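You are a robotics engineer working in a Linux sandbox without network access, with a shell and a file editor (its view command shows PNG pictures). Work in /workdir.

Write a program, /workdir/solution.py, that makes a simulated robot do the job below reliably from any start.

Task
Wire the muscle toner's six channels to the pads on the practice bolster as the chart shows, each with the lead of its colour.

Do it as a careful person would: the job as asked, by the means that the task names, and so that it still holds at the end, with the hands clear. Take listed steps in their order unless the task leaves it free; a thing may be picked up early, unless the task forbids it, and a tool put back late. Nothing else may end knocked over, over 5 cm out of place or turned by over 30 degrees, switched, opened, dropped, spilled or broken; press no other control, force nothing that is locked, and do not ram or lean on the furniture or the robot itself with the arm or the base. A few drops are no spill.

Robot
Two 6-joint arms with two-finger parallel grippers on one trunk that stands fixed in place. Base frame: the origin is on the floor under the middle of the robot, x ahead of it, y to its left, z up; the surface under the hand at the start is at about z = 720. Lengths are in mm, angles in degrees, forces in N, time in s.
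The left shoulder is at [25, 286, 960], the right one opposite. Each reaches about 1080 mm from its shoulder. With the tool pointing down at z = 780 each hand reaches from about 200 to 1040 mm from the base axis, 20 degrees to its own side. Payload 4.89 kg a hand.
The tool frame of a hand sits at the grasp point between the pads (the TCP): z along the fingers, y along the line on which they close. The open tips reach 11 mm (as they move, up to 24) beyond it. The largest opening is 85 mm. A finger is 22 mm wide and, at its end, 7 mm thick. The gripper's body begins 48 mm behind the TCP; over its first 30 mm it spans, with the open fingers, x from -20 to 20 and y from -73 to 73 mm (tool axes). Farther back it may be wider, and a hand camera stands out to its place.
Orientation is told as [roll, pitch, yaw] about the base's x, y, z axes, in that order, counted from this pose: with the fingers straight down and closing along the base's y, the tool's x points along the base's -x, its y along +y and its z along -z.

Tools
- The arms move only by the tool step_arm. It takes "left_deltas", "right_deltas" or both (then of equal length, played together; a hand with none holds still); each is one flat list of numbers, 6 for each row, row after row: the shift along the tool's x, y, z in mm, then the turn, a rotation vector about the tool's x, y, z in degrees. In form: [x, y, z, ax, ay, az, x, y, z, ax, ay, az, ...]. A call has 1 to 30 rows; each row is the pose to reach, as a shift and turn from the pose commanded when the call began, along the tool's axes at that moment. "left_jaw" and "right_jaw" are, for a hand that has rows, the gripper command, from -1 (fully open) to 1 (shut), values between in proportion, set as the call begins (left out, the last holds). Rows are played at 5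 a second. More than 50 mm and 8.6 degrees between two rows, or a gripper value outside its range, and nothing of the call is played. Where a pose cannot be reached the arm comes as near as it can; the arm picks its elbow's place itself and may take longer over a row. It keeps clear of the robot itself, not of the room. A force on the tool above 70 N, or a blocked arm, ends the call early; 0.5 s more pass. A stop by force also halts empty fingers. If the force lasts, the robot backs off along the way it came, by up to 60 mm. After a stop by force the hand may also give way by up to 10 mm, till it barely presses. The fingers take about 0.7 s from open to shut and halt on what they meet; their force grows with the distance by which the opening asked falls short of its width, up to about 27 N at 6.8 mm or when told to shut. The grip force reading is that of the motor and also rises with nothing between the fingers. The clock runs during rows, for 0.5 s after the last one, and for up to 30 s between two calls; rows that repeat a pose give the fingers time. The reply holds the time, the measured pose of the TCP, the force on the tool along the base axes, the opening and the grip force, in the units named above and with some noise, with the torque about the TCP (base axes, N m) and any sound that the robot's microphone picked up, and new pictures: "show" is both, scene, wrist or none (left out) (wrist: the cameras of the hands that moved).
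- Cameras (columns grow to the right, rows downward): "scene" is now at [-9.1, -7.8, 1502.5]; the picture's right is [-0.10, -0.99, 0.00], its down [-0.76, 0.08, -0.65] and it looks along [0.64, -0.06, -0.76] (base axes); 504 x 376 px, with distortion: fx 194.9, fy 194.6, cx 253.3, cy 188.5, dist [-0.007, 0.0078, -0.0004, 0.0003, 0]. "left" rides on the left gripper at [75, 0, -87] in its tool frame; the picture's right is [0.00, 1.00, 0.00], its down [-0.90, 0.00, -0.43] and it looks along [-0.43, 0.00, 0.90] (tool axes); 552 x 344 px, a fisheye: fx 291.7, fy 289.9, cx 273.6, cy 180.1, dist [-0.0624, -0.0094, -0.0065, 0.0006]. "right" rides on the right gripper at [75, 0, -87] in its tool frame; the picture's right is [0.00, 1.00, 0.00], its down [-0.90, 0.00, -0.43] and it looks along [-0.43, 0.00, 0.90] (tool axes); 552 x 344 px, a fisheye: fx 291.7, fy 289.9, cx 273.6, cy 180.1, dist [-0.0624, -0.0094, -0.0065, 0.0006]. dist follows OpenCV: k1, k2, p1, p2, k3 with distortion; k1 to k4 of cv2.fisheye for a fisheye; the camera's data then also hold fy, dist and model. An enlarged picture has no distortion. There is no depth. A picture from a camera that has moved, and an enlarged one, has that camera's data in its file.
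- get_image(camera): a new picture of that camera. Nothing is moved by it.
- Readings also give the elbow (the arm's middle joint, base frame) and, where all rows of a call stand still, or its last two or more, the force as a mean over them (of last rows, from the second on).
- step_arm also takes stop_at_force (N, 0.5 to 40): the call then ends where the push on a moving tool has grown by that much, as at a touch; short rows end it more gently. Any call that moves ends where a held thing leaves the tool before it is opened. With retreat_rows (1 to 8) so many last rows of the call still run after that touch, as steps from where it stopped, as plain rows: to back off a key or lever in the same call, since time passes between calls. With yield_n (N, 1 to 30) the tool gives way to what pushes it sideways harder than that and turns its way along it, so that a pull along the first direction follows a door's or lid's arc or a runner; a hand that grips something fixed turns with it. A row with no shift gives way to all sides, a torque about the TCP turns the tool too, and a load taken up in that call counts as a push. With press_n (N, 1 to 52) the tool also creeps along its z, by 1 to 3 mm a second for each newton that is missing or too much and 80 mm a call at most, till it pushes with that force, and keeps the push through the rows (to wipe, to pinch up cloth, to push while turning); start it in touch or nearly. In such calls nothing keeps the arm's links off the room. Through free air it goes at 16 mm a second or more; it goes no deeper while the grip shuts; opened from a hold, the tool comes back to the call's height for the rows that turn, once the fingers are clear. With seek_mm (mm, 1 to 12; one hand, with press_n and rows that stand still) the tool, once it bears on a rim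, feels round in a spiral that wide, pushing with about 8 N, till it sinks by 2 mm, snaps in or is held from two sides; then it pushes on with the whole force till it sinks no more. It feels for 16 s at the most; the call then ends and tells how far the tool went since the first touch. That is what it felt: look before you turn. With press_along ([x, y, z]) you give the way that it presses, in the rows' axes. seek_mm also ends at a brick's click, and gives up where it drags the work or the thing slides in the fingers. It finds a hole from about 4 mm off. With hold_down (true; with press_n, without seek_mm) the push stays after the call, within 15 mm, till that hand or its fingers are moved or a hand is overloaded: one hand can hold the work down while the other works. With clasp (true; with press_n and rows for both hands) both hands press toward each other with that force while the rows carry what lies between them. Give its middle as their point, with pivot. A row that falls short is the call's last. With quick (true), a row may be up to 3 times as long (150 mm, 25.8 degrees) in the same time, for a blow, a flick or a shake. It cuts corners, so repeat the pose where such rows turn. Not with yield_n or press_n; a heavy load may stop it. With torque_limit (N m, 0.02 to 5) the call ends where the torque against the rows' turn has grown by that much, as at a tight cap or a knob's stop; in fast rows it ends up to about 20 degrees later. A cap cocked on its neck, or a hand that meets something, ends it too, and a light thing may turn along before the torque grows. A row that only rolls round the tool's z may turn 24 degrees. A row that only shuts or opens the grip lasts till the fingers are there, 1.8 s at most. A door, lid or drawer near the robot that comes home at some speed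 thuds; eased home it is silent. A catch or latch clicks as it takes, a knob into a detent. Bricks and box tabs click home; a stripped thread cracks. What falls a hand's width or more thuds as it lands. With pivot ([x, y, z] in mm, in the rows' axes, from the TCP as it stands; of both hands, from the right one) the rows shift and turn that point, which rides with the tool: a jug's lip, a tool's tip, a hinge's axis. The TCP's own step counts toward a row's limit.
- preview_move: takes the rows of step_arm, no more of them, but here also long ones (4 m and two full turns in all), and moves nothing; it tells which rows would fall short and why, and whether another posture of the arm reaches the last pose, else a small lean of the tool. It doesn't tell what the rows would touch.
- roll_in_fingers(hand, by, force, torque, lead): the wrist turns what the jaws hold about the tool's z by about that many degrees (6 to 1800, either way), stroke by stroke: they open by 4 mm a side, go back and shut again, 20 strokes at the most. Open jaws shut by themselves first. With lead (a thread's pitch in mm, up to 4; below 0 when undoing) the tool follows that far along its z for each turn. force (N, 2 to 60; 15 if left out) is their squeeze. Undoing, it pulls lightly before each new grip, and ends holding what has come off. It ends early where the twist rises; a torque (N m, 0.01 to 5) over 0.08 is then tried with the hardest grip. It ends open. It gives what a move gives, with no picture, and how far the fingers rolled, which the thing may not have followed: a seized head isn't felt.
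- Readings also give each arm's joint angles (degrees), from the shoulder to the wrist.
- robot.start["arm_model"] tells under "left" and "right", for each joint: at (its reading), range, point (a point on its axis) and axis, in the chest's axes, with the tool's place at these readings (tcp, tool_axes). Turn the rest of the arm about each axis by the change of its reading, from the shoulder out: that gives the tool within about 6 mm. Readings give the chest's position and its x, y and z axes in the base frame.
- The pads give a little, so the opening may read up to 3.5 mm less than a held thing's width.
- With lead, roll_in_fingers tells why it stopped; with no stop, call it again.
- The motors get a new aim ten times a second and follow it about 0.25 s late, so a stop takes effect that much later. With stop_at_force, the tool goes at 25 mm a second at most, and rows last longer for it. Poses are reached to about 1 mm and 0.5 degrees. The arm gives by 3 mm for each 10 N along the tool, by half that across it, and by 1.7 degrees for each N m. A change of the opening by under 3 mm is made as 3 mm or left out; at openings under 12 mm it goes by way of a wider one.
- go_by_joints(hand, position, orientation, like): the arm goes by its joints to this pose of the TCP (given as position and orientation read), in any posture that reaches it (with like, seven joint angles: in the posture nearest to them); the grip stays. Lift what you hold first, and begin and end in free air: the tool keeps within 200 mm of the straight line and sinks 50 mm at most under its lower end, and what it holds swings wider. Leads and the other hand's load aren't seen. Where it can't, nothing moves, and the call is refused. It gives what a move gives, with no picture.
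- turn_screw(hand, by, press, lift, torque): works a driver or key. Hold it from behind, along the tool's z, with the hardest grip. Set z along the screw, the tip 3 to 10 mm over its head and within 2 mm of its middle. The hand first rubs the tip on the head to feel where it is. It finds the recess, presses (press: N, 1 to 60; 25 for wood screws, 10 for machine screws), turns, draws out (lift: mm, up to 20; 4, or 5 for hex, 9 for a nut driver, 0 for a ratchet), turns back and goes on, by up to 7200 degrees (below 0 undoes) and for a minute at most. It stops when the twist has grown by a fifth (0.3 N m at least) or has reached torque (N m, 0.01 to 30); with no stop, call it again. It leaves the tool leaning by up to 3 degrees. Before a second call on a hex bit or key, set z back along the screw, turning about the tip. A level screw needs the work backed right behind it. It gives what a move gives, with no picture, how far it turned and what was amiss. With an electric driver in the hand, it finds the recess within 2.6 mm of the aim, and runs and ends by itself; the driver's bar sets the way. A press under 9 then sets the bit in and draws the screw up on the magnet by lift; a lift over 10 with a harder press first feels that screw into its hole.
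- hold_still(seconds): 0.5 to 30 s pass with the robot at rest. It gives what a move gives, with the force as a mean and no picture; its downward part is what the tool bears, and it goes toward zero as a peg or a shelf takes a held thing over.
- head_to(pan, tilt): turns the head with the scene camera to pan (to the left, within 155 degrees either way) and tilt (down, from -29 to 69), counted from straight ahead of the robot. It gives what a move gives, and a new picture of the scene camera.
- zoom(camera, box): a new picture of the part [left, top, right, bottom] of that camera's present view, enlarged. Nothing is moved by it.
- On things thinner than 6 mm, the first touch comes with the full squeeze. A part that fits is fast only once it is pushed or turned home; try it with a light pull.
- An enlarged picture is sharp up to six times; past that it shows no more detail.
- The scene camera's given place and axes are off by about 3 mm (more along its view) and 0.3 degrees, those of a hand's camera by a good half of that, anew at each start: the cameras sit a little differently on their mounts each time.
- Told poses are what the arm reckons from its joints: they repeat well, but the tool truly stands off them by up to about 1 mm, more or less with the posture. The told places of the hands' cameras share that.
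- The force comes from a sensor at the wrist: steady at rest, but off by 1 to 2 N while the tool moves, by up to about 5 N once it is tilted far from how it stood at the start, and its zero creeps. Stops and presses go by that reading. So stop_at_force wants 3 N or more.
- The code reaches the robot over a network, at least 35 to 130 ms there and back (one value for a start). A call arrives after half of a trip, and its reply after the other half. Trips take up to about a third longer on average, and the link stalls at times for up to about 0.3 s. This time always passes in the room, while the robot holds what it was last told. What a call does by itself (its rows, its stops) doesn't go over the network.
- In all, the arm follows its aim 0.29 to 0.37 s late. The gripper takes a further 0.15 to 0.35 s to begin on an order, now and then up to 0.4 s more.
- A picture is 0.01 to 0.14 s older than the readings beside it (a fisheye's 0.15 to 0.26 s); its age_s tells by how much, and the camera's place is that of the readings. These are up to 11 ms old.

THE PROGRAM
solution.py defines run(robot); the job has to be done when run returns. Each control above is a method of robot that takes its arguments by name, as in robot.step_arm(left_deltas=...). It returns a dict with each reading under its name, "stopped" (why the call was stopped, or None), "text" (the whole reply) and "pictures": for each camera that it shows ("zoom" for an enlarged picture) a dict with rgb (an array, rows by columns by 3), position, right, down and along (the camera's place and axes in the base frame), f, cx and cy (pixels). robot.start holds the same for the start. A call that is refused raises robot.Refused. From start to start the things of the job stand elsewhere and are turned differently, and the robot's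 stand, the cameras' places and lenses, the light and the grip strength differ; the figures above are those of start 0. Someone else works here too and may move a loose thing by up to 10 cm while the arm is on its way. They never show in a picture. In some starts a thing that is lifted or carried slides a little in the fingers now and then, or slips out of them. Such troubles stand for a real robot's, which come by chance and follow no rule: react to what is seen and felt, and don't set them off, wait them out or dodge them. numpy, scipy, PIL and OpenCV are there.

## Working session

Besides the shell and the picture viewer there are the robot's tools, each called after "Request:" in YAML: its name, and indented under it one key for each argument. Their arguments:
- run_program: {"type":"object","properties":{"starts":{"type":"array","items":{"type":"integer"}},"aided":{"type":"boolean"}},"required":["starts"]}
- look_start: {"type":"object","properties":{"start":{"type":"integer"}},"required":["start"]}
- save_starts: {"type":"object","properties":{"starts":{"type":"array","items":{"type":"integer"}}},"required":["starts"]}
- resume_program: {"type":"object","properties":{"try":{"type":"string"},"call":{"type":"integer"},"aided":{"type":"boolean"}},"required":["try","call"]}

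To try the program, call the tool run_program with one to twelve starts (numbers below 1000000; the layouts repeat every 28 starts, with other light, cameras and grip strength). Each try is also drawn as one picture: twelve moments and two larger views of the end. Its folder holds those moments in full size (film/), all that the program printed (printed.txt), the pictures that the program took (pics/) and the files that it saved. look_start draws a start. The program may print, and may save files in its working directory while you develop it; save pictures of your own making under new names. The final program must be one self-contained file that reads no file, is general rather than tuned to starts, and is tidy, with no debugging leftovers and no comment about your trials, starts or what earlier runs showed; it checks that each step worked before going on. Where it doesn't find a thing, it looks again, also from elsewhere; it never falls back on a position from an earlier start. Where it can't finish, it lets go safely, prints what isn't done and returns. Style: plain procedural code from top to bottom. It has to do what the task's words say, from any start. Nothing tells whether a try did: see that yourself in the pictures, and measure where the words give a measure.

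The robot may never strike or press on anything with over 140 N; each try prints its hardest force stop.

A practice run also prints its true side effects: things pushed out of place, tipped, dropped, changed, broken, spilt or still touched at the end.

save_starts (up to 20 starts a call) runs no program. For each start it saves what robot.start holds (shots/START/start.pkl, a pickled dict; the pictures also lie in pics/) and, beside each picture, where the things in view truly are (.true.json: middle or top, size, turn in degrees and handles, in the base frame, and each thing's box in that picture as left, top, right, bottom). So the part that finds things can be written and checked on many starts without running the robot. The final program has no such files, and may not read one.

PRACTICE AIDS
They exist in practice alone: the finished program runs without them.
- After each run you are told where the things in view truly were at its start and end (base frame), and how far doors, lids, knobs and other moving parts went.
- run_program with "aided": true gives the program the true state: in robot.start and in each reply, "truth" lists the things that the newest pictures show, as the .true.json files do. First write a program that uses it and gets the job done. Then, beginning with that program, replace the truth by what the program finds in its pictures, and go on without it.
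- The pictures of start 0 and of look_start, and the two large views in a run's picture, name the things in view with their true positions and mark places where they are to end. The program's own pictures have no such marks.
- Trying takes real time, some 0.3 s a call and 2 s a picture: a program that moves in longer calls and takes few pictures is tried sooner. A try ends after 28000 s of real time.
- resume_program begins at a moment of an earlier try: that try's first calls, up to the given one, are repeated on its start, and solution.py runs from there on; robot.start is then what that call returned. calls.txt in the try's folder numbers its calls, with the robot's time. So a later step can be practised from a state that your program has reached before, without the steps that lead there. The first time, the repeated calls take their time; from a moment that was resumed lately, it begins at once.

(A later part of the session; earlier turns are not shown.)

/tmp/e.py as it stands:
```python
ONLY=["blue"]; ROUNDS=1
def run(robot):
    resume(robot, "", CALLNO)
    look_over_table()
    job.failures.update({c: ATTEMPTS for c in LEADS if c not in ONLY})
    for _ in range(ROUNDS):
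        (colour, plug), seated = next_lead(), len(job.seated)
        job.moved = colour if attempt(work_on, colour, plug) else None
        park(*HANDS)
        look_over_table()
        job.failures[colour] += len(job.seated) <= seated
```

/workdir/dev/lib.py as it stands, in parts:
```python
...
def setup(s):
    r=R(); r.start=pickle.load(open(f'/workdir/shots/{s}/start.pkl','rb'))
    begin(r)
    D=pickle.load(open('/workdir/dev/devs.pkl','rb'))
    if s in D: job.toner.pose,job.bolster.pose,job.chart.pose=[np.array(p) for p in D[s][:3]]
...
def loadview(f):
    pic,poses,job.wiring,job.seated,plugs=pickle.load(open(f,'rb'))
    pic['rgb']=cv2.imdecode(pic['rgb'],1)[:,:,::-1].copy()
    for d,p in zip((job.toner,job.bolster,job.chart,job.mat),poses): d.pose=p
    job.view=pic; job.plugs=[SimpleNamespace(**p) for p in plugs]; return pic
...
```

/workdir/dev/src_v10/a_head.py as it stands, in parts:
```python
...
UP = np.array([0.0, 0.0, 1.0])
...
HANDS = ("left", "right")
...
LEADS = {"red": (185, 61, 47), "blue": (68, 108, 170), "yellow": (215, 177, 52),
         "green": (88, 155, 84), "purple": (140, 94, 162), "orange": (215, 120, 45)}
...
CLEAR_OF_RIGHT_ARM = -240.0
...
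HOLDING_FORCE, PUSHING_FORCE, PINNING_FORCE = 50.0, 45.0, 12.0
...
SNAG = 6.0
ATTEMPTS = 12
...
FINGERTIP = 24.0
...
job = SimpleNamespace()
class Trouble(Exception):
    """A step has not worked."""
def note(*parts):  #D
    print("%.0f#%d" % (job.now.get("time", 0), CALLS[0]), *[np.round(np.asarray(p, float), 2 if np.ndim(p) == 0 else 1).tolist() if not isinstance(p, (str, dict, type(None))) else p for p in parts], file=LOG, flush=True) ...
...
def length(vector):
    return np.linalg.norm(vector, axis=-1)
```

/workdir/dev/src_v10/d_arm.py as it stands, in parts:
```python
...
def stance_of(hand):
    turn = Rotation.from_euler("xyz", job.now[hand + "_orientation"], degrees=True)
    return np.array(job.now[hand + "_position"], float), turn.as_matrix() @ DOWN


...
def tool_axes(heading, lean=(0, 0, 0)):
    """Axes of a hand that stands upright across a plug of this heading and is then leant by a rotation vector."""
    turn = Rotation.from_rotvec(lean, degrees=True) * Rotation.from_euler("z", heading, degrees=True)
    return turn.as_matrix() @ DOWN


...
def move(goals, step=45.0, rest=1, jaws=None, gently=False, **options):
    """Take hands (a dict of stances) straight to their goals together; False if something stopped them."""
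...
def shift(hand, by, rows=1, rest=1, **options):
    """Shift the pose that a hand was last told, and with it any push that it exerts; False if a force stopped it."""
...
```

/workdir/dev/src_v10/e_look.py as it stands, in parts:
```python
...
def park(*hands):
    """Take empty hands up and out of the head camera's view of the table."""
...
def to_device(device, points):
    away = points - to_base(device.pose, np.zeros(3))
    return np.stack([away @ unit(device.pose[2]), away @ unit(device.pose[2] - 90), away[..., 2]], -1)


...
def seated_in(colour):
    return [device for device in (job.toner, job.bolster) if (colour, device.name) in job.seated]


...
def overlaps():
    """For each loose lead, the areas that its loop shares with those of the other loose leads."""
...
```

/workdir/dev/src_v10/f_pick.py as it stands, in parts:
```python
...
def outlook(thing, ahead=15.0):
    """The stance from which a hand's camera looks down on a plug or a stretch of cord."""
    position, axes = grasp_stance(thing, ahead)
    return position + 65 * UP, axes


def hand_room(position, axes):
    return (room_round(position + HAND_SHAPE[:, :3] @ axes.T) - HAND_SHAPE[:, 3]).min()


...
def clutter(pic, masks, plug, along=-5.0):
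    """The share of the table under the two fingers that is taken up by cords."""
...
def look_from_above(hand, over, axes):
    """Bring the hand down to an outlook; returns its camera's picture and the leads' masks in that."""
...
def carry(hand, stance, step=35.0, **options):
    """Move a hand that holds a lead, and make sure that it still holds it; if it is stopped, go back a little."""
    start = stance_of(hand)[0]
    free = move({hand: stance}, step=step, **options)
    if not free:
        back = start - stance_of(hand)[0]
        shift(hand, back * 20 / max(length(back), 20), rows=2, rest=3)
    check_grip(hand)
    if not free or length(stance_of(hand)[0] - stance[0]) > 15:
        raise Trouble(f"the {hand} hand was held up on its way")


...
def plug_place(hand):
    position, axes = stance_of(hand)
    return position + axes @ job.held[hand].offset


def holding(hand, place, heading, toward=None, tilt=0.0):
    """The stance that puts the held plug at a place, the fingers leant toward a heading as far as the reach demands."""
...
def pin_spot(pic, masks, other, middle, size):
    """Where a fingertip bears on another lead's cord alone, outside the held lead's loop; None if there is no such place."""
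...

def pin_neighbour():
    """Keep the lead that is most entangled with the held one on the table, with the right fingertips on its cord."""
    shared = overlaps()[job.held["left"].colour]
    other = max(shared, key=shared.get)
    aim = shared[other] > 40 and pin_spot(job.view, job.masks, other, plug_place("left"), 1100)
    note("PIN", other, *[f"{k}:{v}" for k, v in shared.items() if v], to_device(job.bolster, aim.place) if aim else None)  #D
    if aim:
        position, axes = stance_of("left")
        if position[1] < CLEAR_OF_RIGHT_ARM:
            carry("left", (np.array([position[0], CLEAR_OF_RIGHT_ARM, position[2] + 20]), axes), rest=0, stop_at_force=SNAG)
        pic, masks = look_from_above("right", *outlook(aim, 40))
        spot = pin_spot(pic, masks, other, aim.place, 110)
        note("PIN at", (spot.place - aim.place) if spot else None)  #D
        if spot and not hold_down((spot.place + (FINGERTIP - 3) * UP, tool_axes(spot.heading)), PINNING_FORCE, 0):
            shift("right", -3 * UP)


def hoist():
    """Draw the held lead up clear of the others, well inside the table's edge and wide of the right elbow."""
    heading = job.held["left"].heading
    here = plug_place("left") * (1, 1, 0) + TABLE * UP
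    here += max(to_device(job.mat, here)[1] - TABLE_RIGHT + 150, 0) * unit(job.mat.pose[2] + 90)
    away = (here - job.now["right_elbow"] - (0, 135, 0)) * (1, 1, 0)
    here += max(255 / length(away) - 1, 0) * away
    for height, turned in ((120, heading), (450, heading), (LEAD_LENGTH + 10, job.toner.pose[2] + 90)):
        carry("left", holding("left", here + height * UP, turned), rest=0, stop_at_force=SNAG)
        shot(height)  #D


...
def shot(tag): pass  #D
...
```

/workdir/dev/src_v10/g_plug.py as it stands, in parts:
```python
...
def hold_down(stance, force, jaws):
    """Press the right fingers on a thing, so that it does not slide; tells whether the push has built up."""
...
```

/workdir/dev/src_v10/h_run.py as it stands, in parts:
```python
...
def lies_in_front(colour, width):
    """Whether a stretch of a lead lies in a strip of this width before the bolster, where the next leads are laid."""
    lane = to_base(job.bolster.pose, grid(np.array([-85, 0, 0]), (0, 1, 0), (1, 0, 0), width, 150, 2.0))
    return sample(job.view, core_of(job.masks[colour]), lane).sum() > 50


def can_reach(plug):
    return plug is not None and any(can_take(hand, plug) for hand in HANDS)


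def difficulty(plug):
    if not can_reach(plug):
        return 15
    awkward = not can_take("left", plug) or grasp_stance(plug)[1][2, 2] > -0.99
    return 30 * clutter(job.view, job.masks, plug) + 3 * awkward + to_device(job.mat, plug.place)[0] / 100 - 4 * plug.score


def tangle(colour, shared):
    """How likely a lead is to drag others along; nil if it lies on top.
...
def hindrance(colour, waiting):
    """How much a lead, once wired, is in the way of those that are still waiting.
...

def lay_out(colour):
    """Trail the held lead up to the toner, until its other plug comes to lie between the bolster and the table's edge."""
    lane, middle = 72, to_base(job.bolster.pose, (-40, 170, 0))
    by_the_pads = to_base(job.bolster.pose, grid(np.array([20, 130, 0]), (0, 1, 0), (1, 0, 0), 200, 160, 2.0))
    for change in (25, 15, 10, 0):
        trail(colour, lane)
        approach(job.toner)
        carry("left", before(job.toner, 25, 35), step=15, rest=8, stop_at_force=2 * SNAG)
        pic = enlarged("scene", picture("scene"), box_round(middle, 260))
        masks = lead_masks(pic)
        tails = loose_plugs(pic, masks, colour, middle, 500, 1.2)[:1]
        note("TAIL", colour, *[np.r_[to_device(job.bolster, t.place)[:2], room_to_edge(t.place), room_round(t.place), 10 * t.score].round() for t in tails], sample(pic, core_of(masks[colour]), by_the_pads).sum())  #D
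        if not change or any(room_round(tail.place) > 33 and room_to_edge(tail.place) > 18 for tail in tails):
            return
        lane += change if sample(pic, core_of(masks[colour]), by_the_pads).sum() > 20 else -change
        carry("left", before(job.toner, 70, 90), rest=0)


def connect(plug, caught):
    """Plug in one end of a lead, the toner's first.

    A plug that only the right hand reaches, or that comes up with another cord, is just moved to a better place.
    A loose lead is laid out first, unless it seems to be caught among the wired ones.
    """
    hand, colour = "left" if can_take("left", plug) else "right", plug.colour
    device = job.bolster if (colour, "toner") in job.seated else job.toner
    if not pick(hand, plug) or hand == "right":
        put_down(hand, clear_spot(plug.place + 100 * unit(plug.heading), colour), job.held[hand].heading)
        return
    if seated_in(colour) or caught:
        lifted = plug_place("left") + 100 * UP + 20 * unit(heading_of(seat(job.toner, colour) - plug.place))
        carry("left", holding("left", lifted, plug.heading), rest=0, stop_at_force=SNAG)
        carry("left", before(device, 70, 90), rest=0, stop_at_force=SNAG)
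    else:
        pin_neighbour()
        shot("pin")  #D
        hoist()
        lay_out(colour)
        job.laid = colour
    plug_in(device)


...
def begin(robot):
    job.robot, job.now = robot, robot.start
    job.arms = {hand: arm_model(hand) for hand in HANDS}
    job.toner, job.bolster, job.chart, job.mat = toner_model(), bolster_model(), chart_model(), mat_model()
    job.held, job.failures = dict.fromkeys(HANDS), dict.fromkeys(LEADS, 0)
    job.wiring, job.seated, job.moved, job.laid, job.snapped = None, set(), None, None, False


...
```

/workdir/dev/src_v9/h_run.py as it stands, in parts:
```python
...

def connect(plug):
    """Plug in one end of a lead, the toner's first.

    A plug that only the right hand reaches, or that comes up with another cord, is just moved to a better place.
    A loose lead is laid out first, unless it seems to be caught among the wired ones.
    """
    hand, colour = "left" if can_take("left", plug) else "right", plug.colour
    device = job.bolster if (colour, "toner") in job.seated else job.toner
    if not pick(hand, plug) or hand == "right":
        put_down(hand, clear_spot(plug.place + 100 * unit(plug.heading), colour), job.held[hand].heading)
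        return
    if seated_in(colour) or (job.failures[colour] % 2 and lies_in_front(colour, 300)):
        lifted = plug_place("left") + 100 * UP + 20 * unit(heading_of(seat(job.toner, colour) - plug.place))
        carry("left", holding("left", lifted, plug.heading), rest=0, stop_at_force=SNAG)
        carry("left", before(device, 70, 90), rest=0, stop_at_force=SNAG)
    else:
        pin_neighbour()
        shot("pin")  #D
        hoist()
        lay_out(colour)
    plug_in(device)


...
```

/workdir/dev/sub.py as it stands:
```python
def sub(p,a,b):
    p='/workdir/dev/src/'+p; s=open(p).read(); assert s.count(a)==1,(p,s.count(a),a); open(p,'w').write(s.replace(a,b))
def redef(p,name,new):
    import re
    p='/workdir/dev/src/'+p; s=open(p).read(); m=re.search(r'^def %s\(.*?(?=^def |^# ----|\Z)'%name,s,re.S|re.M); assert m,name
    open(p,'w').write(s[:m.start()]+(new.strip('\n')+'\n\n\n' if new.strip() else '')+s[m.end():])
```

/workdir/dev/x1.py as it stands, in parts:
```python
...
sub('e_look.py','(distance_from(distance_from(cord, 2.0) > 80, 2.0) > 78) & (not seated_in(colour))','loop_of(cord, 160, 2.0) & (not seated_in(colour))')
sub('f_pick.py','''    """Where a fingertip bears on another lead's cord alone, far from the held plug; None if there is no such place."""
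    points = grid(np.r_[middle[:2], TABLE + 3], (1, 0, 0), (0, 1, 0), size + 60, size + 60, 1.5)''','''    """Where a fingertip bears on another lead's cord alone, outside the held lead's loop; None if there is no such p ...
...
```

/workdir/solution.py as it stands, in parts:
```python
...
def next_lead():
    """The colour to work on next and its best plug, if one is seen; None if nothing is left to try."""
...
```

```bash
cd /workdir; cat dev/src/a_head.py dev/src/d_arm.py; cat dev/exp_base.py dev/e25.py dev/expv.sh; ls runs/076_start47659 | head -40; ls runs/076_start77319 | grep view | wc -l; ps aux | grep replay | head
```

```text
"""Wire the muscle toner's six channels to the bolster's pads as the chart shows.

Lengths are in mm, angles in degrees, forces in N. A heading is an angle about the vertical from the base's x.
"""
from types import SimpleNamespace

import cv2
import numpy as np
from scipy.optimize import linear_sum_assignment
from scipy.spatial.transform import Rotation

TABLE = 720.0
UP = np.array([0.0, 0.0, 1.0])
DOWN = np.diag([-1.0, 1.0, -1.0])
HANDS = ("left", "right")
JOINTS = [0, 1, 3, 4, 5, 6]

# A plug lies along its heading: cone, barrel, pin. Its place is the middle of the barrel.
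RADIUS, BARREL, TIP = 6.0, 14.0, 26.0
LEAD_LENGTH = 660.0

LEADS = {"red": (185, 61, 47), "blue": (68, 108, 170), "yellow": (215, 177, 52),
         "green": (88, 155, 84), "purple": (140, 94, 162), "orange": (215, 120, 45)}
GLARING_YELLOW = (238, 226, 122)
WOOD = (195, 152, 110)
# What else is seen: wood, grey and skin tones anywhere, the mat away from bare wood, the panel on the toner.
BACKGROUNDS = [WOOD, (115, 82, 50), (200, 198, 192), (205, 150, 115)]
MAT_TONES = [(175, 200, 165), (95, 112, 80)]
PANEL = (50, 72, 85)

WORK_MIDDLE = np.array([780.0, 50.0, TABLE])
PARKING = {"left": ([430.0, 440.0, 980.0], -45), "right": ([400.0, -560.0, 980.0], -160)}
# The left hand leaves the right arm room to work as long as its y is above this.
CLEAR_OF_RIGHT_ARM = -240.0
# The table's front and right edges in the mat's frame, and how far back a hand keeps clear of the counter behind it.
TABLE_FRONT, TABLE_RIGHT, TABLE_BACK = -25.0, 595.0, 700.0

HOLDING_FORCE, PUSHING_FORCE, PINNING_FORCE = 50.0, 45.0, 12.0
# A pull that tells of a caught cord.
SNAG = 6.0
ATTEMPTS = 12

# The nearly shut fingers end this far beyond the TCP.
FINGERTIP = 24.0
FINGERS_IN_VIEW = np.array([(222, 200), (328, 200), (338, 258), (390, 264), (525, 344), (25, 344), (160, 264), (212, 258)])
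# Balls (x, y, z, radius in the tool's frame) that wrap a hand.
HAND_SHAPE = np.array([(0, side * y, z, r) for side in (-1, 1) for y, z, r in ((10, 12, 11), (18, -15, 16), (42, -55, 22))]
                      + [(0, 0, -90, 45), (0, 0, -150, 45), (0, 0, -230, 60), (75, 0, -95, 32)], float)
NLEADS = 6  #D
LOG = open("log.txt", "w")  #D
CALLS = [0]  #D

job = SimpleNamespace()


class Trouble(Exception):
    """A step has not worked."""


def note(*parts):  #D
    print("%.0f#%d" % (job.now.get("time", 0), CALLS[0]), *[np.round(np.asarray(p, float), 2 if np.ndim(p) == 0 else 1).tolist() if not isinstance(p, (str, dict, type(None))) else p for p in parts], file=LOG, flush=True)  #D
def extra():  #D
    return " | ".join(l[:110] for l in job.now["text"].split("\n") if l and not l.startswith(("left_", "right_", "chest", "head", "time", "left joints", "right joints", "stops so far")))  #D
def snapshot():  #D
    import pickle  #D
    CALLS[0] += 1  #D
    with open("state.pkl", "ab") as f:  #D
        pickle.dump((CALLS[0], {k: (v.pose if hasattr(v, "edges") else v) for k, v in vars(job).items() if k in ("toner", "bolster", "chart", "mat", "wiring", "held", "seated", "started", "snapped")}), f)  #D
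def unit(heading):
    angle = np.radians(heading)
    return np.stack([np.cos(angle), np.sin(angle), np.zeros_like(angle)], -1)


def heading_of(vector):
    return np.degrees(np.arctan2(vector[1], vector[0]))


def wrap(angle):
    return (angle + 180.0) % 360.0 - 180.0


def length(vector):
    return np.linalg.norm(vector, axis=-1)


# ---------------------------------------------------------------- moving the arms
# A stance is a position of the TCP with the tool's axes (the columns of a matrix), both in the base frame.

def call(tool, **arguments):
    reply = getattr(job.robot, tool)(**arguments)
    if "left_position" in reply:
        job.now = reply
    job.snapped = job.snapped or "snap" in "".join(line for line in reply["text"].splitlines() if line.startswith("heard"))
    snapshot()  #D
    return reply


def stance_of(hand):
    turn = Rotation.from_euler("xyz", job.now[hand + "_orientation"], degrees=True)
    return np.array(job.now[hand + "_position"], float), turn.as_matrix() @ DOWN


def force_on(hand):
    return np.array(job.now[hand + "_wrist_force"], float)


def opening(hand):
    return job.now[hand + "_gripper_width"]


def tool_axes(heading, lean=(0, 0, 0)):
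    """Axes of a hand that stands upright across a plug of this heading and is then leant by a rotation vector."""
    turn = Rotation.from_rotvec(lean, degrees=True) * Rotation.from_euler("z", heading, degrees=True)
    return turn.as_matrix() @ DOWN


def lean_and_heading(axes):
    side = np.cross(-UP, axes[:, 2])
    lean = side / max(length(side), 1e-9) * np.degrees(np.arctan2(length(side), -axes[2, 2]))
    upright = Rotation.from_rotvec(-lean, degrees=True).as_matrix() @ axes
    return np.r_[lean, heading_of(-upright[:, 0])]


def arm_model(hand):
    start = job.robot.start
    model, chest, turn = start["arm_model"][hand], np.array(start["chest position"]), np.array(start["chest axes"])
    at, limits, point, axis = (np.array(model[key], float)[JOINTS] for key in ("at", "range", "point", "axis"))
    return SimpleNamespace(at=at, limits=limits, point=point @ turn + chest, axis=axis @ turn / length(axis)[:, None],
                           tcp=np.array(model["tcp"]) @ turn + chest, axes=(np.array(model["tool_axes"]) @ turn).T)


def arm_pose(arm, angles):
    """The places and the axes of an arm's joints at these angles, and the stance of its hand."""
    turns = Rotation.from_rotvec(arm.axis * (angles - arm.at)[:, None], degrees=True).as_matrix()
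    turn, offset, points, hinges = np.eye(3), np.zeros(3), [], []
    for point, axis, own in zip(arm.point, arm.axis, turns):
        points.append(turn @ point + offset)
        hinges.append(turn @ axis)
        offset, turn = offset + turn @ (point - own @ point), turn @ own
    return np.array(points), np.array(hinges), turn @ arm.tcp + offset, turn @ arm.axes


def solve_arm(hand, position, axes):
    """Joint angles for a stance, or None where it is out of reach."""
    arm = job.arms[hand]
    angles = arm.at.copy()
    for _ in range(40):
        points, hinges, tcp, tool = arm_pose(arm, angles)
        error = np.r_[position - tcp, 200 * np.cross(tool[:, 2], axes[:, 2])]
        if length(error) < 0.5:
            angles[5] = wrap(angles[5] + Rotation.from_matrix(axes @ tool.T).as_rotvec(degrees=True) @ hinges[5])
            return angles
        slope = np.hstack([np.cross(hinges, tcp - points), 200 * hinges])[:5]
        change = np.degrees(np.linalg.solve(slope @ slope.T + 100 * np.eye(5), slope @ error))
        angles[:5] = np.clip(angles[:5] + change * min(1, 20 / abs(change).max()), *arm.limits[:5].T)
    return None


def wrist_place(hand, position, axes):
    return arm_pose(job.arms[hand], solve_arm(hand, position, axes))[0][3]


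def reaches(hand, position, axes, bend=22):
    """Whether the arm gets to a stance with its elbow still bent."""
    angles = solve_arm(hand, position, axes)
    return angles is not None and angles[2] > bend


def wrist_turn(hand, position, axes):
    """The axes nearest to these that the last joint's stops allow, and the turn of the hand's heading to them."""
    angles = solve_arm(hand, position, axes)
    if angles is None:
        raise Trouble(f"the {hand} hand cannot reach a place")
    arm, now = job.arms[hand], job.now[hand + "_joint angles"][6]
    wanted = angles[5] + np.array([-360, 0, 360])
    allowed = np.clip(wanted, *(arm.limits[5] + [3, -3]))
    best = np.argmin(abs(allowed - now) + abs(allowed - wanted) * (6 if job.held[hand] else 20))
    sense = np.sign(arm.axis[5, 2])
    roll = Rotation.from_euler("z", sense * (wanted - allowed)[best], degrees=True).as_matrix()
    return axes @ roll, sense * (allowed[best] - now)


def course(hand, position, axes):
    """Start and end (position, lean, heading) of a straight move, turning the way that the last joint allows."""
    here, now = stance_of(hand)
    axes, turn = wrist_turn(hand, position, axes)
    start, end = np.r_[here, lean_and_heading(now)], np.r_[position, lean_and_heading(axes)]
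    end[6] = start[6] + turn + wrap(end[6] - start[6] - turn)
    return start, end


def jaw_order(width):
    return 1 - 2 * width / 85


def move(goals, step=45.0, rest=1, jaws=None, gently=False, **options):
    """Take hands (a dict of stances) straight to their goals together; False if something stopped them."""
    courses = {hand: course(hand, *goal) for hand, goal in goals.items()}
    count = max(max(length((b - a)[:3]) / step, length((b - a)[3:]) / 8, 1) for a, b in courses.values())
    shares = np.linspace(0, 1, int(np.ceil(count * (1.6 if gently else 1))) + 1)[1:]
    if gently:
        shares = (1 - np.cos(np.pi * shares)) / 2
    orders = {hand + "_jaw": jaw_order(width) for hand, width in (jaws or {}).items()}
    for part in np.array_split(shares, (len(shares) - 1) // 27 + 1):
        for hand, (start, end) in courses.items():
            here, now = stance_of(hand)
            ways = start + (end - start) * np.r_[part, [1.0] * rest * int(part[-1] == 1)][:, None]
            turns = Rotation.from_matrix([now.T @ tool_axes(way[6], way[3:6]) for way in ways]).as_rotvec(degrees=True)
            orders[hand + "_deltas"] = np.hstack([(ways[:, :3] - here) @ now, turns]).ravel().tolist()
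        call("step_arm", **orders, **options)
        if job.now["stopped"]:
            break
    for hand, goal in goals.items():  #D
        note("  move", hand, goal[0].round(), "off", stance_of(hand)[0] - goal[0], np.round(job.now[hand + "_orientation"]), "F", force_on(hand), "w", opening(hand), "j7", job.now[hand + "_joint angles"][6], extra())  #D
    return not job.now["stopped"]


def travel(goals, **options):
    """Move through free air, and make sure that the hands got there."""
    free = move(goals, **options)
    if not free or any(length(stance_of(hand)[0] - goal[0]) > 15 for hand, goal in goals.items()):
        raise Trouble("a hand was held up on its way")


def shift(hand, by, rows=1, rest=1, **options):
    """Shift the pose that a hand was last told, and with it any push that it exerts; False if a force stopped it."""
    row = np.r_[np.asarray(by, float) @ stance_of(hand)[1], 0, 0, 0]
    shares = np.r_[np.arange(1, rows + 1) / rows, [1.0] * rest]
    call("step_arm", **{hand + "_deltas": (shares[:, None] * row).ravel().tolist()}, **options)
    note("  shift", hand, by, "at", stance_of(hand)[0], "F", force_on(hand), "w", opening(hand), extra())  #D
    return not job.now["stopped"]


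def set_jaws(hand, width):
    shift(hand, np.zeros(3), rest=3, **{hand + "_jaw": jaw_order(width)})


def picture(camera):
    return call("get_image", camera=camera)["pictures"][camera]


def enlarged(camera, view, points):
    """An enlarged picture of the part of a camera's present view that holds these points."""
    pixels = project(view, np.asarray(points, float))
    size = np.array(view["rgb"].shape[1::-1], float)
    shape = size / size[0] if camera == "scene" else np.ones(2)
    half = np.minimum((np.ptp(pixels, axis=0) / shape).max() * shape, size) / 2
    middle = np.clip((pixels.min(0) + pixels.max(0)) / 2, half, size - half)
    return call("zoom", camera=camera, box=np.r_[middle - half, middle + half].tolist())["pictures"]["zoom"]


def box_round(middle, half):
    return middle + half * np.array([[1, 0, 0], [-1, 0, 0], [0, 1, 0], [0, -1, 0]])




def resume(robot, folder, callno):
    import pickle
    begin_ = dict(robot.start)
    job.robot, job.now = robot, robot.start
    job.toner, job.bolster, job.chart, job.mat = toner_model(), bolster_model(), chart_model(), mat_model()
    state = pickle.loads(STATE)
    for k, v in state.items():
        if k in ("toner", "bolster", "chart", "mat"):
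            getattr(job, k).pose = v
        else:
            setattr(job, k, v)
    job.failures = dict.fromkeys(LEADS, 0); job.moved = job.laid = None; job.snapped = getattr(job, "snapped", False); job.held = getattr(job, "held", dict.fromkeys(HANDS))
    CALLS[0] = callno
    call("hold_still", seconds=0.5)
def run(robot):
    resume(robot, "", CALLNO)
    look_over_table()
    job.failures.update({c: ATTEMPTS for c in LEADS if c not in ONLY})
    for _ in range(ROUNDS):
        (colour, plug), seated = next_lead(), len(job.seated)
        job.moved = colour if attempt(work_on, colour, plug) else None
        park(*HANDS)
        look_over_table()
        job.failures[colour] += len(job.seated) <= seated
#!/bin/bash
# expv.sh FILE VIEWPKL CALL : experiment with the state of a saved view
cd /workdir; python - "$@" <<'P'
import sys,glob,pickle
f,v,c=sys.argv[1],sys.argv[2],int(sys.argv[3])
exec(open('dev/lib.py').read())
setup(0); loadview(v)
st=dict(toner=job.toner.pose,bolster=job.bolster.pose,chart=job.chart.pose,mat=job.mat.pose,wiring=job.wiring,seated=job.seated,arms=job.arms)
out=''.join(open(x).read() for x in sorted(glob.glob('dev/src/[a-z]_*.py')))+'\nSTATE=%r\nCALLNO=%d\n'%(pickle.dumps(st),c)+open('dev/exp_base.py').read()+open(f).read()
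open('solution.py','w').write(out)
P
calls.txt
film
film.png
pics
printed.txt
solution.py
18
agent    16037  0.0  0.0   4320  2636 ?        S    06:37   0:00 grep replay
```

```bash
cd /workdir; cat runs/076_start47659/printed.txt; sed -n '119,200p' runs/076_start47659/calls.txt | cut -c1-220; for s in 77319 629487; do echo $s; cat runs/076_start$s/printed.txt; done
```

```text
Setback: a hand was held up on its way.
Setback: the left hand was held up on its way.
Setback: the left hand was held up on its way.
Setback: a hand was held up on its way.
Setback: the left hand was held up on its way.
Setback: the left hand was held up on its way.
Setback: the yellow lead did not come between the fingers.
Setback: the right hand was held up on its way.
Setback: a hand was held up on its way.
Setback: the yellow lead is not seen where it can be taken.
Setback: the orange lead did not come between the fingers.
All six channels are wired as the chart shows.
119 267.1 s zoom
120 276.3 s step_arm
121 277.7 s step_arm
122 277.8 s get_image
123 280.8 s step_arm
124 282.1 s step_arm
125 283.7 s step_arm
126 285.1 s step_arm
127 286.0 s step_arm
128 287.8 s step_arm
129 289.7 s step_arm
130 295.7 s step_arm
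131 296.7 s step_arm
132 298.4 s step_arm
133 300.2 s step_arm
134 301.6 s step_arm
135 302.9 s step_arm
136 304.8 s step_arm
137 304.8 s get_image
138 304.8 s zoom
139 304.9 s zoom
140 304.9 s zoom
141 305.0 s zoom
142 305.1 s zoom
143 316.0 s step_arm
144 318.3 s step_arm
145 318.4 s get_image
146 321.4 s step_arm
147 322.7 s step_arm
148 324.5 s step_arm
149 325.9 s step_arm
150 326.8 s step_arm
151 328.6 s step_arm
152 330.5 s step_arm
153 334.6 s step_arm
154 340.4 s step_arm
155 341.5 s step_arm
156 342.3 s step_arm
157 348.2 s step_arm
158 351.9 s step_arm
159 355.3 s step_arm
160 356.4 s step_arm
161 357.9 s step_arm
162 359.8 s step_arm
163 361.2 s step_arm
164 362.4 s step_arm
165 366.3 s step_arm
166 366.3 s get_image
167 366.4 s zoom
168 366.4 s zoom
169 366.5 s zoom
170 366.6 s zoom
171 366.6 s zoom
172 377.9 s step_arm
173 382.7 s step_arm
174 384.1 s step_arm
175 384.2 s get_image
176 387.3 s step_arm
177 388.5 s step_arm
178 390.4 s step_arm
179 391.5 s step_arm
180 392.4 s step_arm
181 394.0 s step_arm
182 395.9 s step_arm
183 401.1 s step_arm
184 402.1 s step_arm
185 403.7 s step_arm
186 405.6 s step_arm
187 407.0 s step_arm
188 408.2 s step_arm
189 412.9 s step_arm
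190 417.5 s step_arm
191 417.6 s get_image
192 417.6 s zoom
193 417.7 s zoom
194 417.7 s zoom
195 417.8 s zoom
196 417.9 s zoom
197 429.6 s step_arm
198 431.0 s step_arm
199 431.1 s get_image
200 434.2 s step_arm
77319
Setback: a hand was held up on its way.
Setback: the left hand was held up on its way.
Setback: the red lead is not seen where it can be taken.
Setback: the red lead is not seen where it can be taken.
Setback: the left hand was held up on its way.
Setback: the red lead is not seen where it can be taken.
Not done: the red lead is not in the bolster.
629487
Setback: the red lead did not come between the fingers.
Setback: the red lead did not come between the fingers.
Setback: the red lead did not come between the fingers.
Setback: the red lead did not come between the fingers.
Setback: the red lead is not seen where it can be taken.
Setback: the red lead is not seen where it can be taken.
Not done: the red lead is not in the bolster.
```

```bash
cd /workdir; grep -n "def park" -A22 dev/src/*.py; grep -n "def hold_down" -A22 dev/src/g_plug.py; grep -n "def lift_off" -A12 dev/src/g_plug.py; grep -n "def look_over_table" -A40 dev/src/e_look.py; cat dev/sub.py; cat dev/replay.py | head -60; ls runs/076_start629487
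```

```text
dev/src/e_look.py:3:def park(*hands):
dev/src/e_look.py-4-    """Take empty hands up and out of the head camera's view of the table."""
dev/src/e_look.py-5-    for hand in hands:
dev/src/e_look.py-6-        position, axes = stance_of(hand)
dev/src/e_look.py-7-        if position[2] < TABLE + 130:
dev/src/e_look.py-8-            shift(hand, -100 * axes[:, 2], rows=3, rest=0)
dev/src/e_look.py-9-    goals = {hand: (np.array(PARKING[hand][0]), tool_axes(PARKING[hand][1])) for hand in hands}
dev/src/e_look.py-10-    goals = {hand: goal for hand, goal in goals.items() if length(goal[0] - stance_of(hand)[0]) > 10}
dev/src/e_look.py-11-    if goals:
dev/src/e_look.py-12-        travel(goals, rest=0)
dev/src/e_look.py-13-
dev/src/e_look.py-14-
dev/src/e_look.py-15-def locate(device, view, whole):
dev/src/e_look.py-16-    """Find a device anywhere in the picture of the whole table, then closely; returns the close picture."""
dev/src/e_look.py-17-    rough, _ = fit_device(whole, device.look(whole), device, np.r_[WORK_MIDDLE[:2], 0], (420, 550, 90), 11)
dev/src/e_look.py-18-    middle = to_base(rough, device.edges[:, :3].mean(0))
dev/src/e_look.py-19-    close = enlarged("scene", view, box_round(middle, 230 if device is job.chart else 190))
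dev/src/e_look.py-20-    device.pose, score = fit_device(close, device.look(close), device, rough, (70, 70, 12), 5)
dev/src/e_look.py-21-    note("locate", device.name, rough, device.pose, score)  #D
dev/src/e_look.py-22-    if score < 0.25:
dev/src/e_look.py-23-        raise Trouble(f"the {device.name} is not in sight")
dev/src/e_look.py-24-    return close
dev/src/e_look.py-25-
41:def hold_down(stance, force, jaws):
42-    """Press the right fingers on a thing, so that it does not slide; tells whether the push has built up."""
43-    position, axes = stance
44-    if length(stance_of("right")[0] - position) > 150:
45-        travel({"right": (position + 50 * UP - 110 * axes[:, 2], axes)}, rest=0)
46-    travel({"right": (position + 15 * UP, axes)}, step=20, rest=2, jaws={"right": jaws})
47-    if shift("right", -28 * UP, rows=6, rest=0, stop_at_force=5):
48-        raise Trouble("the right fingers found nothing to press on")
49-    note("touch", stance_of("right")[0] - position)  #D
50-    for _ in range(3):
51-        for push in sorted({min(force, 30), force}):
52-            shift("right", np.zeros(3), rest=6, press_n=push, press_along=(-UP @ axes).tolist(), hold_down=True)
53-        if force_on("right")[2] > 0.75 * force:
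54-            return True
55-    return False
56-
57-
58-def steady(device, colour):
59-    """Hold a device down near a lead's hole; False if the right hand cannot reach it."""
60-    stance = holding_down(device, hole_of(device, colour)[1])
61-    if stance and not hold_down(stance, HOLDING_FORCE, 10):
62-        raise Trouble(f"the right hand could not hold the {device.name} down")
63-    return stance is not None
66:def lift_off(hand):
67-    shift(hand, 45 * UP, rows=3, rest=0)
68-    shift(hand, 35 * UP - 110 * stance_of(hand)[1][:, 2], rows=4, rest=0)
69-
70-
71-# ---------------------------------------------------------------- plugging in
72-
73-def refit(device):
74-    """Find a device exactly from the left hand, which hovers before it; False if it stands somewhere else by now."""
75-    pic = picture("left")
76-    hidden = cv2.dilate(sum(colour_masks(pic).values()), None, iterations=2)
77-    cv2.fillPoly(hidden, [FINGERS_IN_VIEW], 1)
78-    image = np.where(hidden > 0, np.nan, brightness(pic))
149:def look_over_table():
150-    """Bring the places of the devices, the leads and the loose plugs up to date."""
151-    job.view = pic = table_picture()
152-    leads = cv2.dilate(sum(lead_masks(pic).values()), None)
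153-    if not all([fit_again(pic, device, leads) for device in (job.toner, job.bolster, job.chart)]):
154-        survey()
155-        job.view = pic = table_picture()
156-    job.masks = lead_masks(pic)
157-    note("seats", [10 * seat_shows(getattr(job, name), colour) for colour, name in job.seated])  #D
158-    job.seated = {(colour, name) for colour, name in job.seated if seat_shows(getattr(job, name), colour) > 0.1}
159-    middle = to_base(job.mat.pose, (300, 60, 0))
160-    job.plugs = [plug for colour in LEADS
161-                 for plug in loose_plugs(pic, job.masks, colour, middle, 1300, 1.2)[:2 - len(seated_in(colour))]]
162-    keep_view()  #D
163-
164-
165-def pieces(colour):
166-    """The pieces into which a lead's picture is cut by the cords that lie across it."""
167-    others = cv2.dilate(sum(core_of(mask) for name, mask in job.masks.items() if name != colour), None, iterations=2)
168-    _, labels = cv2.connectedComponents(cv2.dilate(job.masks[colour].astype(np.uint8), np.ones((2, 2))))
169-    sizes = np.bincount(labels.ravel(), (core_of(job.masks[colour]) * (others == 0)).ravel())
170-    return [np.float32(labels == i) for i in np.flatnonzero(sizes > 40)]
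171-
172-
173-def overlaps():
174-    """For each loose lead, the areas that its loop shares with those of the other loose leads."""
175-    points = grid(to_base(job.mat.pose, (350, 300, 2)), (1, 0, 0), (0, 1, 0), 1000, 1000, 2.0)
176-    loops = {}
177-    for colour in LEADS:
178-        cord = sample(job.view, sum(pieces(colour), 0 * job.masks[colour]), points) > 0.3
179-        loops[colour] = loop_of(cord, 160, 2.0) & (not seated_in(colour))
180-    return {colour: {other: 4 * (loops[colour] & loops[other]).sum() for other in LEADS if other != colour} for colour in LEADS}
181-
182-
183-def keep_view():  #D
184-    import pickle  #D
185-    im = job.view["rgb"][:, :, ::-1]  #D
186-    with open("view_%03d.pkl" % CALLS[0], "wb") as f:  #D
187-        pickle.dump((dict(job.view, rgb=cv2.imencode(".png", im)[1]), [d.pose for d in (job.toner, job.bolster, job.chart, job.mat)], job.wiring, job.seated, [vars(p) for p in job.plugs]), f)  #D
188-def clear_spot(near, colour, tether=LEAD_LENGTH - 80):
189-    """A spot near a point where the left hand can take a plug that lies clear of other leads, devices and edges."""
def sub(p,a,b):
    p='/workdir/dev/src/'+p; s=open(p).read(); assert s.count(a)==1,(p,s.count(a),a); open(p,'w').write(s.replace(a,b))
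def redef(p,name,new):
    import re
    p='/workdir/dev/src/'+p; s=open(p).read(); m=re.search(r'^def %s\(.*?(?=^def |^# ----|\Z)'%name,s,re.S|re.M); assert m,name
    open(p,'w').write(s[:m.start()]+(new.strip('\n')+'\n\n\n' if new.strip() else '')+s[m.end():])
# rebuild the head-camera views of a try made by the final build
exec(open('/workdir/dev/lib.py').read())
import os
setup(1)
for run in sys.argv[1:]:
    d=f'/workdir/runs/{run}'; os.chdir(d)
    L=[l.split() for l in open('calls.txt')]
    P=[int(l[0]) for l in L if l[3] in('zoom','get_image','head_to')]
    F=[f for f in sorted(glob.glob('pics/*.png'),key=lambda f:int(f.split('/')[-1].split('_')[0])) if not f.split('/')[-1].startswith('000')]
    assert len(P)==len(F)
    kinds=[f.split('_')[1][0] for f in F]; K=[0]
    def call(tool,**a):
        p=loadpic(F[K[0]]); CALLS[0]=P[K[0]]; K[0]+=1
        return {'pictures':{'scene':p,'zoom':p}}
    def note(*a): pass
    job.wiring=None; job.seated=set(); survey()
    for i in range(K[0],len(F)):
        if ''.join(kinds[i:i+6])=='szzzzz':
            K[0]=i; job.seated={(c,n) for c in LEADS for n in('toner','bolster')}
            real=seat_shows
            def seat_shows(dv,c,real=real): return real(dv,c)-0.3
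            look_over_table(); seat_shows=real
    print(run,len(job.seated),job.toner.pose.round(1),job.bolster.pose.round(1),job.chart.pose.round(1),job.mat.pose.round(1))
calls.txt
film
film.png
pics
printed.txt
solution.py
view_012.pkl
view_075.pkl
view_117.pkl
view_178.pkl
view_222.pkl
view_286.pkl
view_330.pkl
view_349.pkl
view_406.pkl
view_450.pkl
view_469.pkl
view_533.pkl
view_577.pkl
view_599.pkl
view_643.pkl
view_662.pkl
view_681.pkl
view_768.pkl
```

```bash
cd /workdir; cat > /tmp/p.py <<'P'
exec(open('dev/sub.py').read())
sub('a_head.py','''    """A step has not worked."""
''','''    """A step has not worked."""


class Hindered(Trouble):
    """An arm has stopped short of its goal without touching anything."""
''')
redef('d_arm.py','travel','''
def check_arrival(hand, position):
    if length(stance_of(hand)[0] - position) > 15:
        raise Hindered(f"the {hand} arm had no room to move")


def travel(goals, **options):
    """Move through free air, and make sure that the hands got there."""
    if not move(goals, **options):
        raise Trouble("a hand was held up on its way")
    for hand, goal in goals.items():
        check_arrival(hand, goal[0])
''')
sub('f_pick.py','''    if not free or length(stance_of(hand)[0] - stance[0]) > 15:
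        raise Trouble(f"the {hand} hand was held up on its way")
''','''    if not free:
        raise Trouble(f"the {hand} hand was held up on its way")
    check_arrival(hand, stance[0])
''')
redef('f_pick.py','pin_neighbour','''
def pin(other, aim):
    pic, masks = look_from_above("right", *outlook(aim, 40))
    spot = pin_spot(pic, masks, other, aim.place, 110)
    note("PIN at", (spot.place - aim.place) if spot else None)  #D
    if spot and not hold_down((spot.place + (FINGERTIP - 3) * UP, tool_axes(spot.heading)), PINNING_FORCE, 0):
        shift("right", -3 * UP)


def make_room(aside):
    """Take the left hand and its plug at least this far out of the right arm's way, and over any device there."""
    position, axes = stance_of("left")
    way = np.array([0, max(CLEAR_OF_RIGHT_ARM - position[1], aside), 0])
    if way.any():
        rise = max((20, 60, 100, 140), key=lambda rise: min(hand_room(position + way + rise * UP, axes), 20))
        carry("left", (position + way + rise * UP, axes), rest=0, stop_at_force=SNAG)


def pin_neighbour():
    """Keep the lead that is most entangled with the held one on the table, if the right fingertips can get at its cord."""
    shared = overlaps()[job.held["left"].colour]
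    other = max(shared, key=shared.get)
    aim = shared[other] > 40 and pin_spot(job.view, job.masks, other, plug_place("left"), 1100)
    note("PIN", other, *[f"{k}:{v}" for k, v in shared.items() if v], to_device(job.bolster, aim.place) if aim else None)  #D
    for aside in (0, 70, 70) if aim else ():
        make_room(aside)
        with suppress(Hindered):
            pin(other, aim)
            return
    park("right")
''')
sub('f_pick.py','''        carry("left", holding("left", here + height * UP, turned), rest=0, stop_at_force=SNAG)
        shot(height)  #D
''','''        for aside in (70, 70, 70, 0):
            try:
                carry("left", holding("left", here + height * UP, turned), rest=0, stop_at_force=SNAG)
                break
            except Hindered:
                if not aside:
                    raise
                here[1] += aside
        shot(height)  #D
''')
sub('a_head.py','from types import','from contextlib import suppress\nfrom types import')
redef('h_run.py','cost_of','''
def must_wait(colour, waiting):
    """Whether a lead, once wired, would rise to its pad just where the free plug of a waiting one has to be taken."""
    return any(job.wiring[colour][1] - job.wiring[other][0] > 3 and job.failures[other] < ATTEMPTS / 2
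               for other in waiting if other != colour)


def cost_of(colour, waiting, shared):
    """A loose lead right before the bolster comes first, then a half-wired one, then one along the front or just moved."""
    failures, later = job.failures[colour], 150 * must_wait(colour, waiting)
    if seated_in(colour):
        return hindrance(colour, filter(seated_in, waiting)) + 4 * failures - 65 + later
    if lies_in_front(colour, 300):
        return 5 * failures - 85
    cost = tangle(colour, shared) + hindrance(colour, waiting)
    if lies_in_front(colour, 760):
        return cost + 4 * failures - 20
    return cost + (4 * failures - 20 if colour == job.moved else 8 * failures) + later
''')
sub('h_run.py','''    return 30 * clutter(job.view, job.masks, plug) + 3 * awkward + to_device(job.mat, plug.place)[0] / 100 - 4 * plug.score
''','''    tried = job.tried[plug.colour] is not None and length(plug.place - job.tried[plug.colour].place) < 25
    return (30 * clutter(job.view, job.masks, plug) + 3 * awkward + 6 * tried
            + to_device(job.mat, plug.place)[0] / 100 - 4 * plug.score)
''')
sub('h_run.py','def connect(plug, caught):','def connect(plug):')
sub('h_run.py','unless it seems to be caught among the wired ones.','unless it lies before the bolster and has not come free when last hoisted.')
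sub('h_run.py','''    if seated_in(colour) or caught:
''','''    if seated_in(colour) or job.caught[colour] and lies_in_front(colour, 300):
        job.caught[colour] = False
''')
sub('h_run.py','''        hoist()
        lay_out(colour)
''','''        job.caught[colour] = True
        hoist()
        job.caught[colour] = False
        lay_out(colour)
''')
sub('h_run.py','''    job.laid = None
    if can_reach(plug) and hitches % 3 < 2:
        connect(plug, hitches % 2 and lies_in_front(colour, 300))
''','''    job.laid, job.tried[colour] = None, plug
    if can_reach(plug) and hitches % 3 < 2:
        connect(plug)
''')
sub('h_run.py','''    job.held, job.failures = dict.fromkeys(HANDS), dict.fromkeys(LEADS, 0)
''','''    job.held, job.failures = dict.fromkeys(HANDS), dict.fromkeys(LEADS, 0)
    job.tried, job.caught = dict.fromkeys(LEADS), dict.fromkeys(LEADS, False)
''')
s=open('dev/exp_base.py').read().replace('job.moved = job.laid = None;','job.moved = job.laid = None; job.tried, job.caught = dict.fromkeys(LEADS), dict.fromkeys(LEADS, False);'); open('dev/exp_base.py','w').write(s)
P
python /tmp/p.py; ls runs/076_start47659/view_* | head -30; grep -rh "fall short\|fell short\|short" runs/0[5-7]*/log.txt 2>/dev/null | cut -c1-330 | tail -8
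```

```text
ls: cannot access 'runs/076_start47659/view_*': No such file or directory
```

```bash
cd /workdir; cat runs/0*/log.txt 2>/dev/null | grep -a "  move" | sed 's/.*j7 [-0-9.]* //' | sed 's/[0-9.]\+/N/g' | sort | uniq -c | sort -rn | head -30; grep -a -h -i "itself\|other arm\|own" runs/0*/log.txt | cut -c1-420 | tail -8; ls runs/076_start77319/view* | tail -2; tail -1 runs/076_start77319/calls.txt
```

```text
  13974 
     72 stopped in row N (left hand): the force on the tool changed by as much as was asked; the commanded pose now li
      9 heard: thud
      6 the right forearm leant on something, up to N N
      5 stopped in row N (left hand): the force on the tool changed by as much as was asked; the commanded pose now l
      2 left hand out of reach, approached as far as the arm can: row N (row N: the arm would meet the other arm; shor
      1 stopped in row N (right hand): the force on the tool passed its limit at N N (the readings are from after th
      1 right hand out of reach, approached as far as the arm can: row N (row N: the arm would meet the other arm; sho
      1 right hand out of reach, approached as far as the arm can: row N (row N: the arm would meet the other arm; s
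      1 heard: thud | stopped in row N (left hand): the held thing left the tool; the commanded pose is now the measured one
67#30   move left [524.0, -249.0, 1190.0] off [1.3, -0.9, -155.9] [2.0, 5.0, 142.0] F [-0.4, 0.3, -0.4] w 12.0 j7 -172.1 left hand out of reach, approached as far as the arm can: row 6 (row 6: the arm would meet the other arm; shor
479#224   move left [513.0, -239.0, 1187.0] off [0.4, -0.3, -93.2] [-1.0, -7.0, -44.0] F [-1.1, -0.3, -0.1] w 12.0 j7 1.8 left hand out of reach, approached as far as the arm can: row 8 (row 8: the arm would meet the other arm; shor
331#151   move right [883.0, -422.0, 808.0] off [-2.5, -0.6, 50.8] [15.0, 0.0, 44.0] F [-0.3, -0.8, 0.3] w 20.8 j7 -56.8 right hand out of reach, approached as far as the arm can: row 1 (row 1: the arm would meet the other arm; sho
673#302   move right [837.0, -307.0, 858.0] off [-225.5, -129.6, 63.6] [2.0, -7.0, -60.0] F [-0.2, 0.2, 0.0] w 20.8 j7 46.0 right hand out of reach, approached as far as the arm can: row 13 (row 13: the arm would meet the other arm; s
runs/076_start77319/view_819.pkl
runs/076_start77319/view_930.pkl
1305 3686.8 s zoom
```

```bash
cd /workdir; pkill -f "replay.py"; (python dev/replay.py 076_start47659 > /tmp/rp.log 2>&1 &) ; for i in $(seq 100); do [ -f runs/076_start47659/view_119.pkl ] && break; sleep 2; done; sleep 1; ls runs/076_start47659/view*; cat > /tmp/c.py <<'P'
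exec(open('/workdir/dev/lib.py').read())
setup(0); loadview('/workdir/runs/076_start47659/view_119.pkl')
job.tried, job.caught = dict.fromkeys(LEADS), dict.fromkeys(LEADS, False); job.moved=job.laid=None; job.failures=dict.fromkeys(LEADS,0)
print(job.seated, job.wiring); print(next_lead())
P
python /tmp/c.py; (echo 'ONLY=list(LEADS); ROUNDS=1'; cat dev/e25.py) > /tmp/e.py; dev/expv.sh /tmp/e.py runs/076_start47659/view_119.pkl 119; python -m py_compile solution.py
```

```text
runs/076_start47659/view_012.pkl
runs/076_start47659/view_077.pkl
runs/076_start47659/view_119.pkl
{('green', 'bolster'), ('green', 'toner')} {'red': (np.int64(0), np.int64(2)), 'blue': (np.int64(1), np.int64(0)), 'yellow': (np.int64(2), np.int64(4)), 'green': (np.int64(3), np.int64(1)), 'purple': (np.int64(4), np.int64(5)), 'orange': (np.int64(5), np.int64(3))}
Traceback (most recent call last):
  File "/tmp/c.py", line 4, in <module>
    print(job.seated, job.wiring); print(next_lead())
                                         ~~~~~~~~~^^
  File "<string>", line 1434, in next_lead
  File "<string>", line 764, in overlaps
  File "<string>", line 753, in pieces
AttributeError: 'types.SimpleNamespace' object has no attribute 'masks'
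```

Request:
resume_program:
  try: "076_start47659"
  call: 119

```text
start 47659: the program ran to its end; ended at 306 s after 30 calls; force stops 0; side effects: none; picture: runs/077_start47659/film.png
truly, at the start (base frame, mm): red toner lead middle [802.0, -453.0, 723.0]; red toner plug middle [642.0, -334.0, 726.0], turned 52.0 degrees; red toner plug middle [678.0, -383.0, 726.0], turned 58.0 degrees; blue toner lead middle [755.0, -476.0, 724.0]; blue toner plug middle [565.0, -411.0, 726.0], turned 69.0 degrees; blue toner plug middle [618.0, -441.0, 727.0], turned 65.0 degrees; yellow toner lead middle [866.0, -331.0, 724.0]; yellow toner plug middle [683.0, -255.0, 726.0], turned 72.0 degrees; yellow toner plug middle [734.0, -293.0, 726.0], turned 72.0 degrees; green toner lead middle [634.0, -417.0, 722.0]; green toner plug middle [486.0, -282.0, 726.0], turned 51.0 degrees; green toner plug middle [517.0, -336.0, 726.0], turned 51.0 degrees; purple toner lead middle [702.0, -275.0, 723.0]; purple toner plug middle [551.0, -147.0, 726.0], turned 53.0 degrees; purple toner plug middle [586.0, -200.0, 726.0], turned 53.0 degrees; orange toner lead middle [727.0, -384.0, 724.0]
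truly, at the end (base frame, mm): red toner lead middle [802.0, -453.0, 723.0]; red toner plug middle [642.0, -335.0, 726.0], turned 52.0 degrees; red toner plug middle [678.0, -382.0, 726.0], turned 58.0 degrees; blue toner lead middle [655.0, -413.0, 723.0]; blue toner plug middle [475.0, -306.0, 726.0], turned 85.0 degrees; blue toner plug middle [519.0, -415.0, 726.0], turned 59.0 degrees; yellow toner lead middle [866.0, -331.0, 724.0]; yellow toner plug middle [683.0, -255.0, 726.0], turned 72.0 degrees; yellow toner plug middle [734.0, -293.0, 726.0], turned 72.0 degrees; green toner lead middle [757.0, 178.0, 735.0]; green toner plug middle [917.0, 229.0, 756.0], turned -137.0 degrees; green toner plug middle [749.0, 65.0, 776.0], turned -136.0 degrees; purple toner lead middle [702.0, -275.0, 723.0]; purple toner plug middle [551.0, -147.0, 726.0], turned 53.0 degrees; purple toner plug middle [586.0, -200.0, 726.0], turned 53.0 degrees; orange toner lead middle [728.0, -380.0, 725.0]
```

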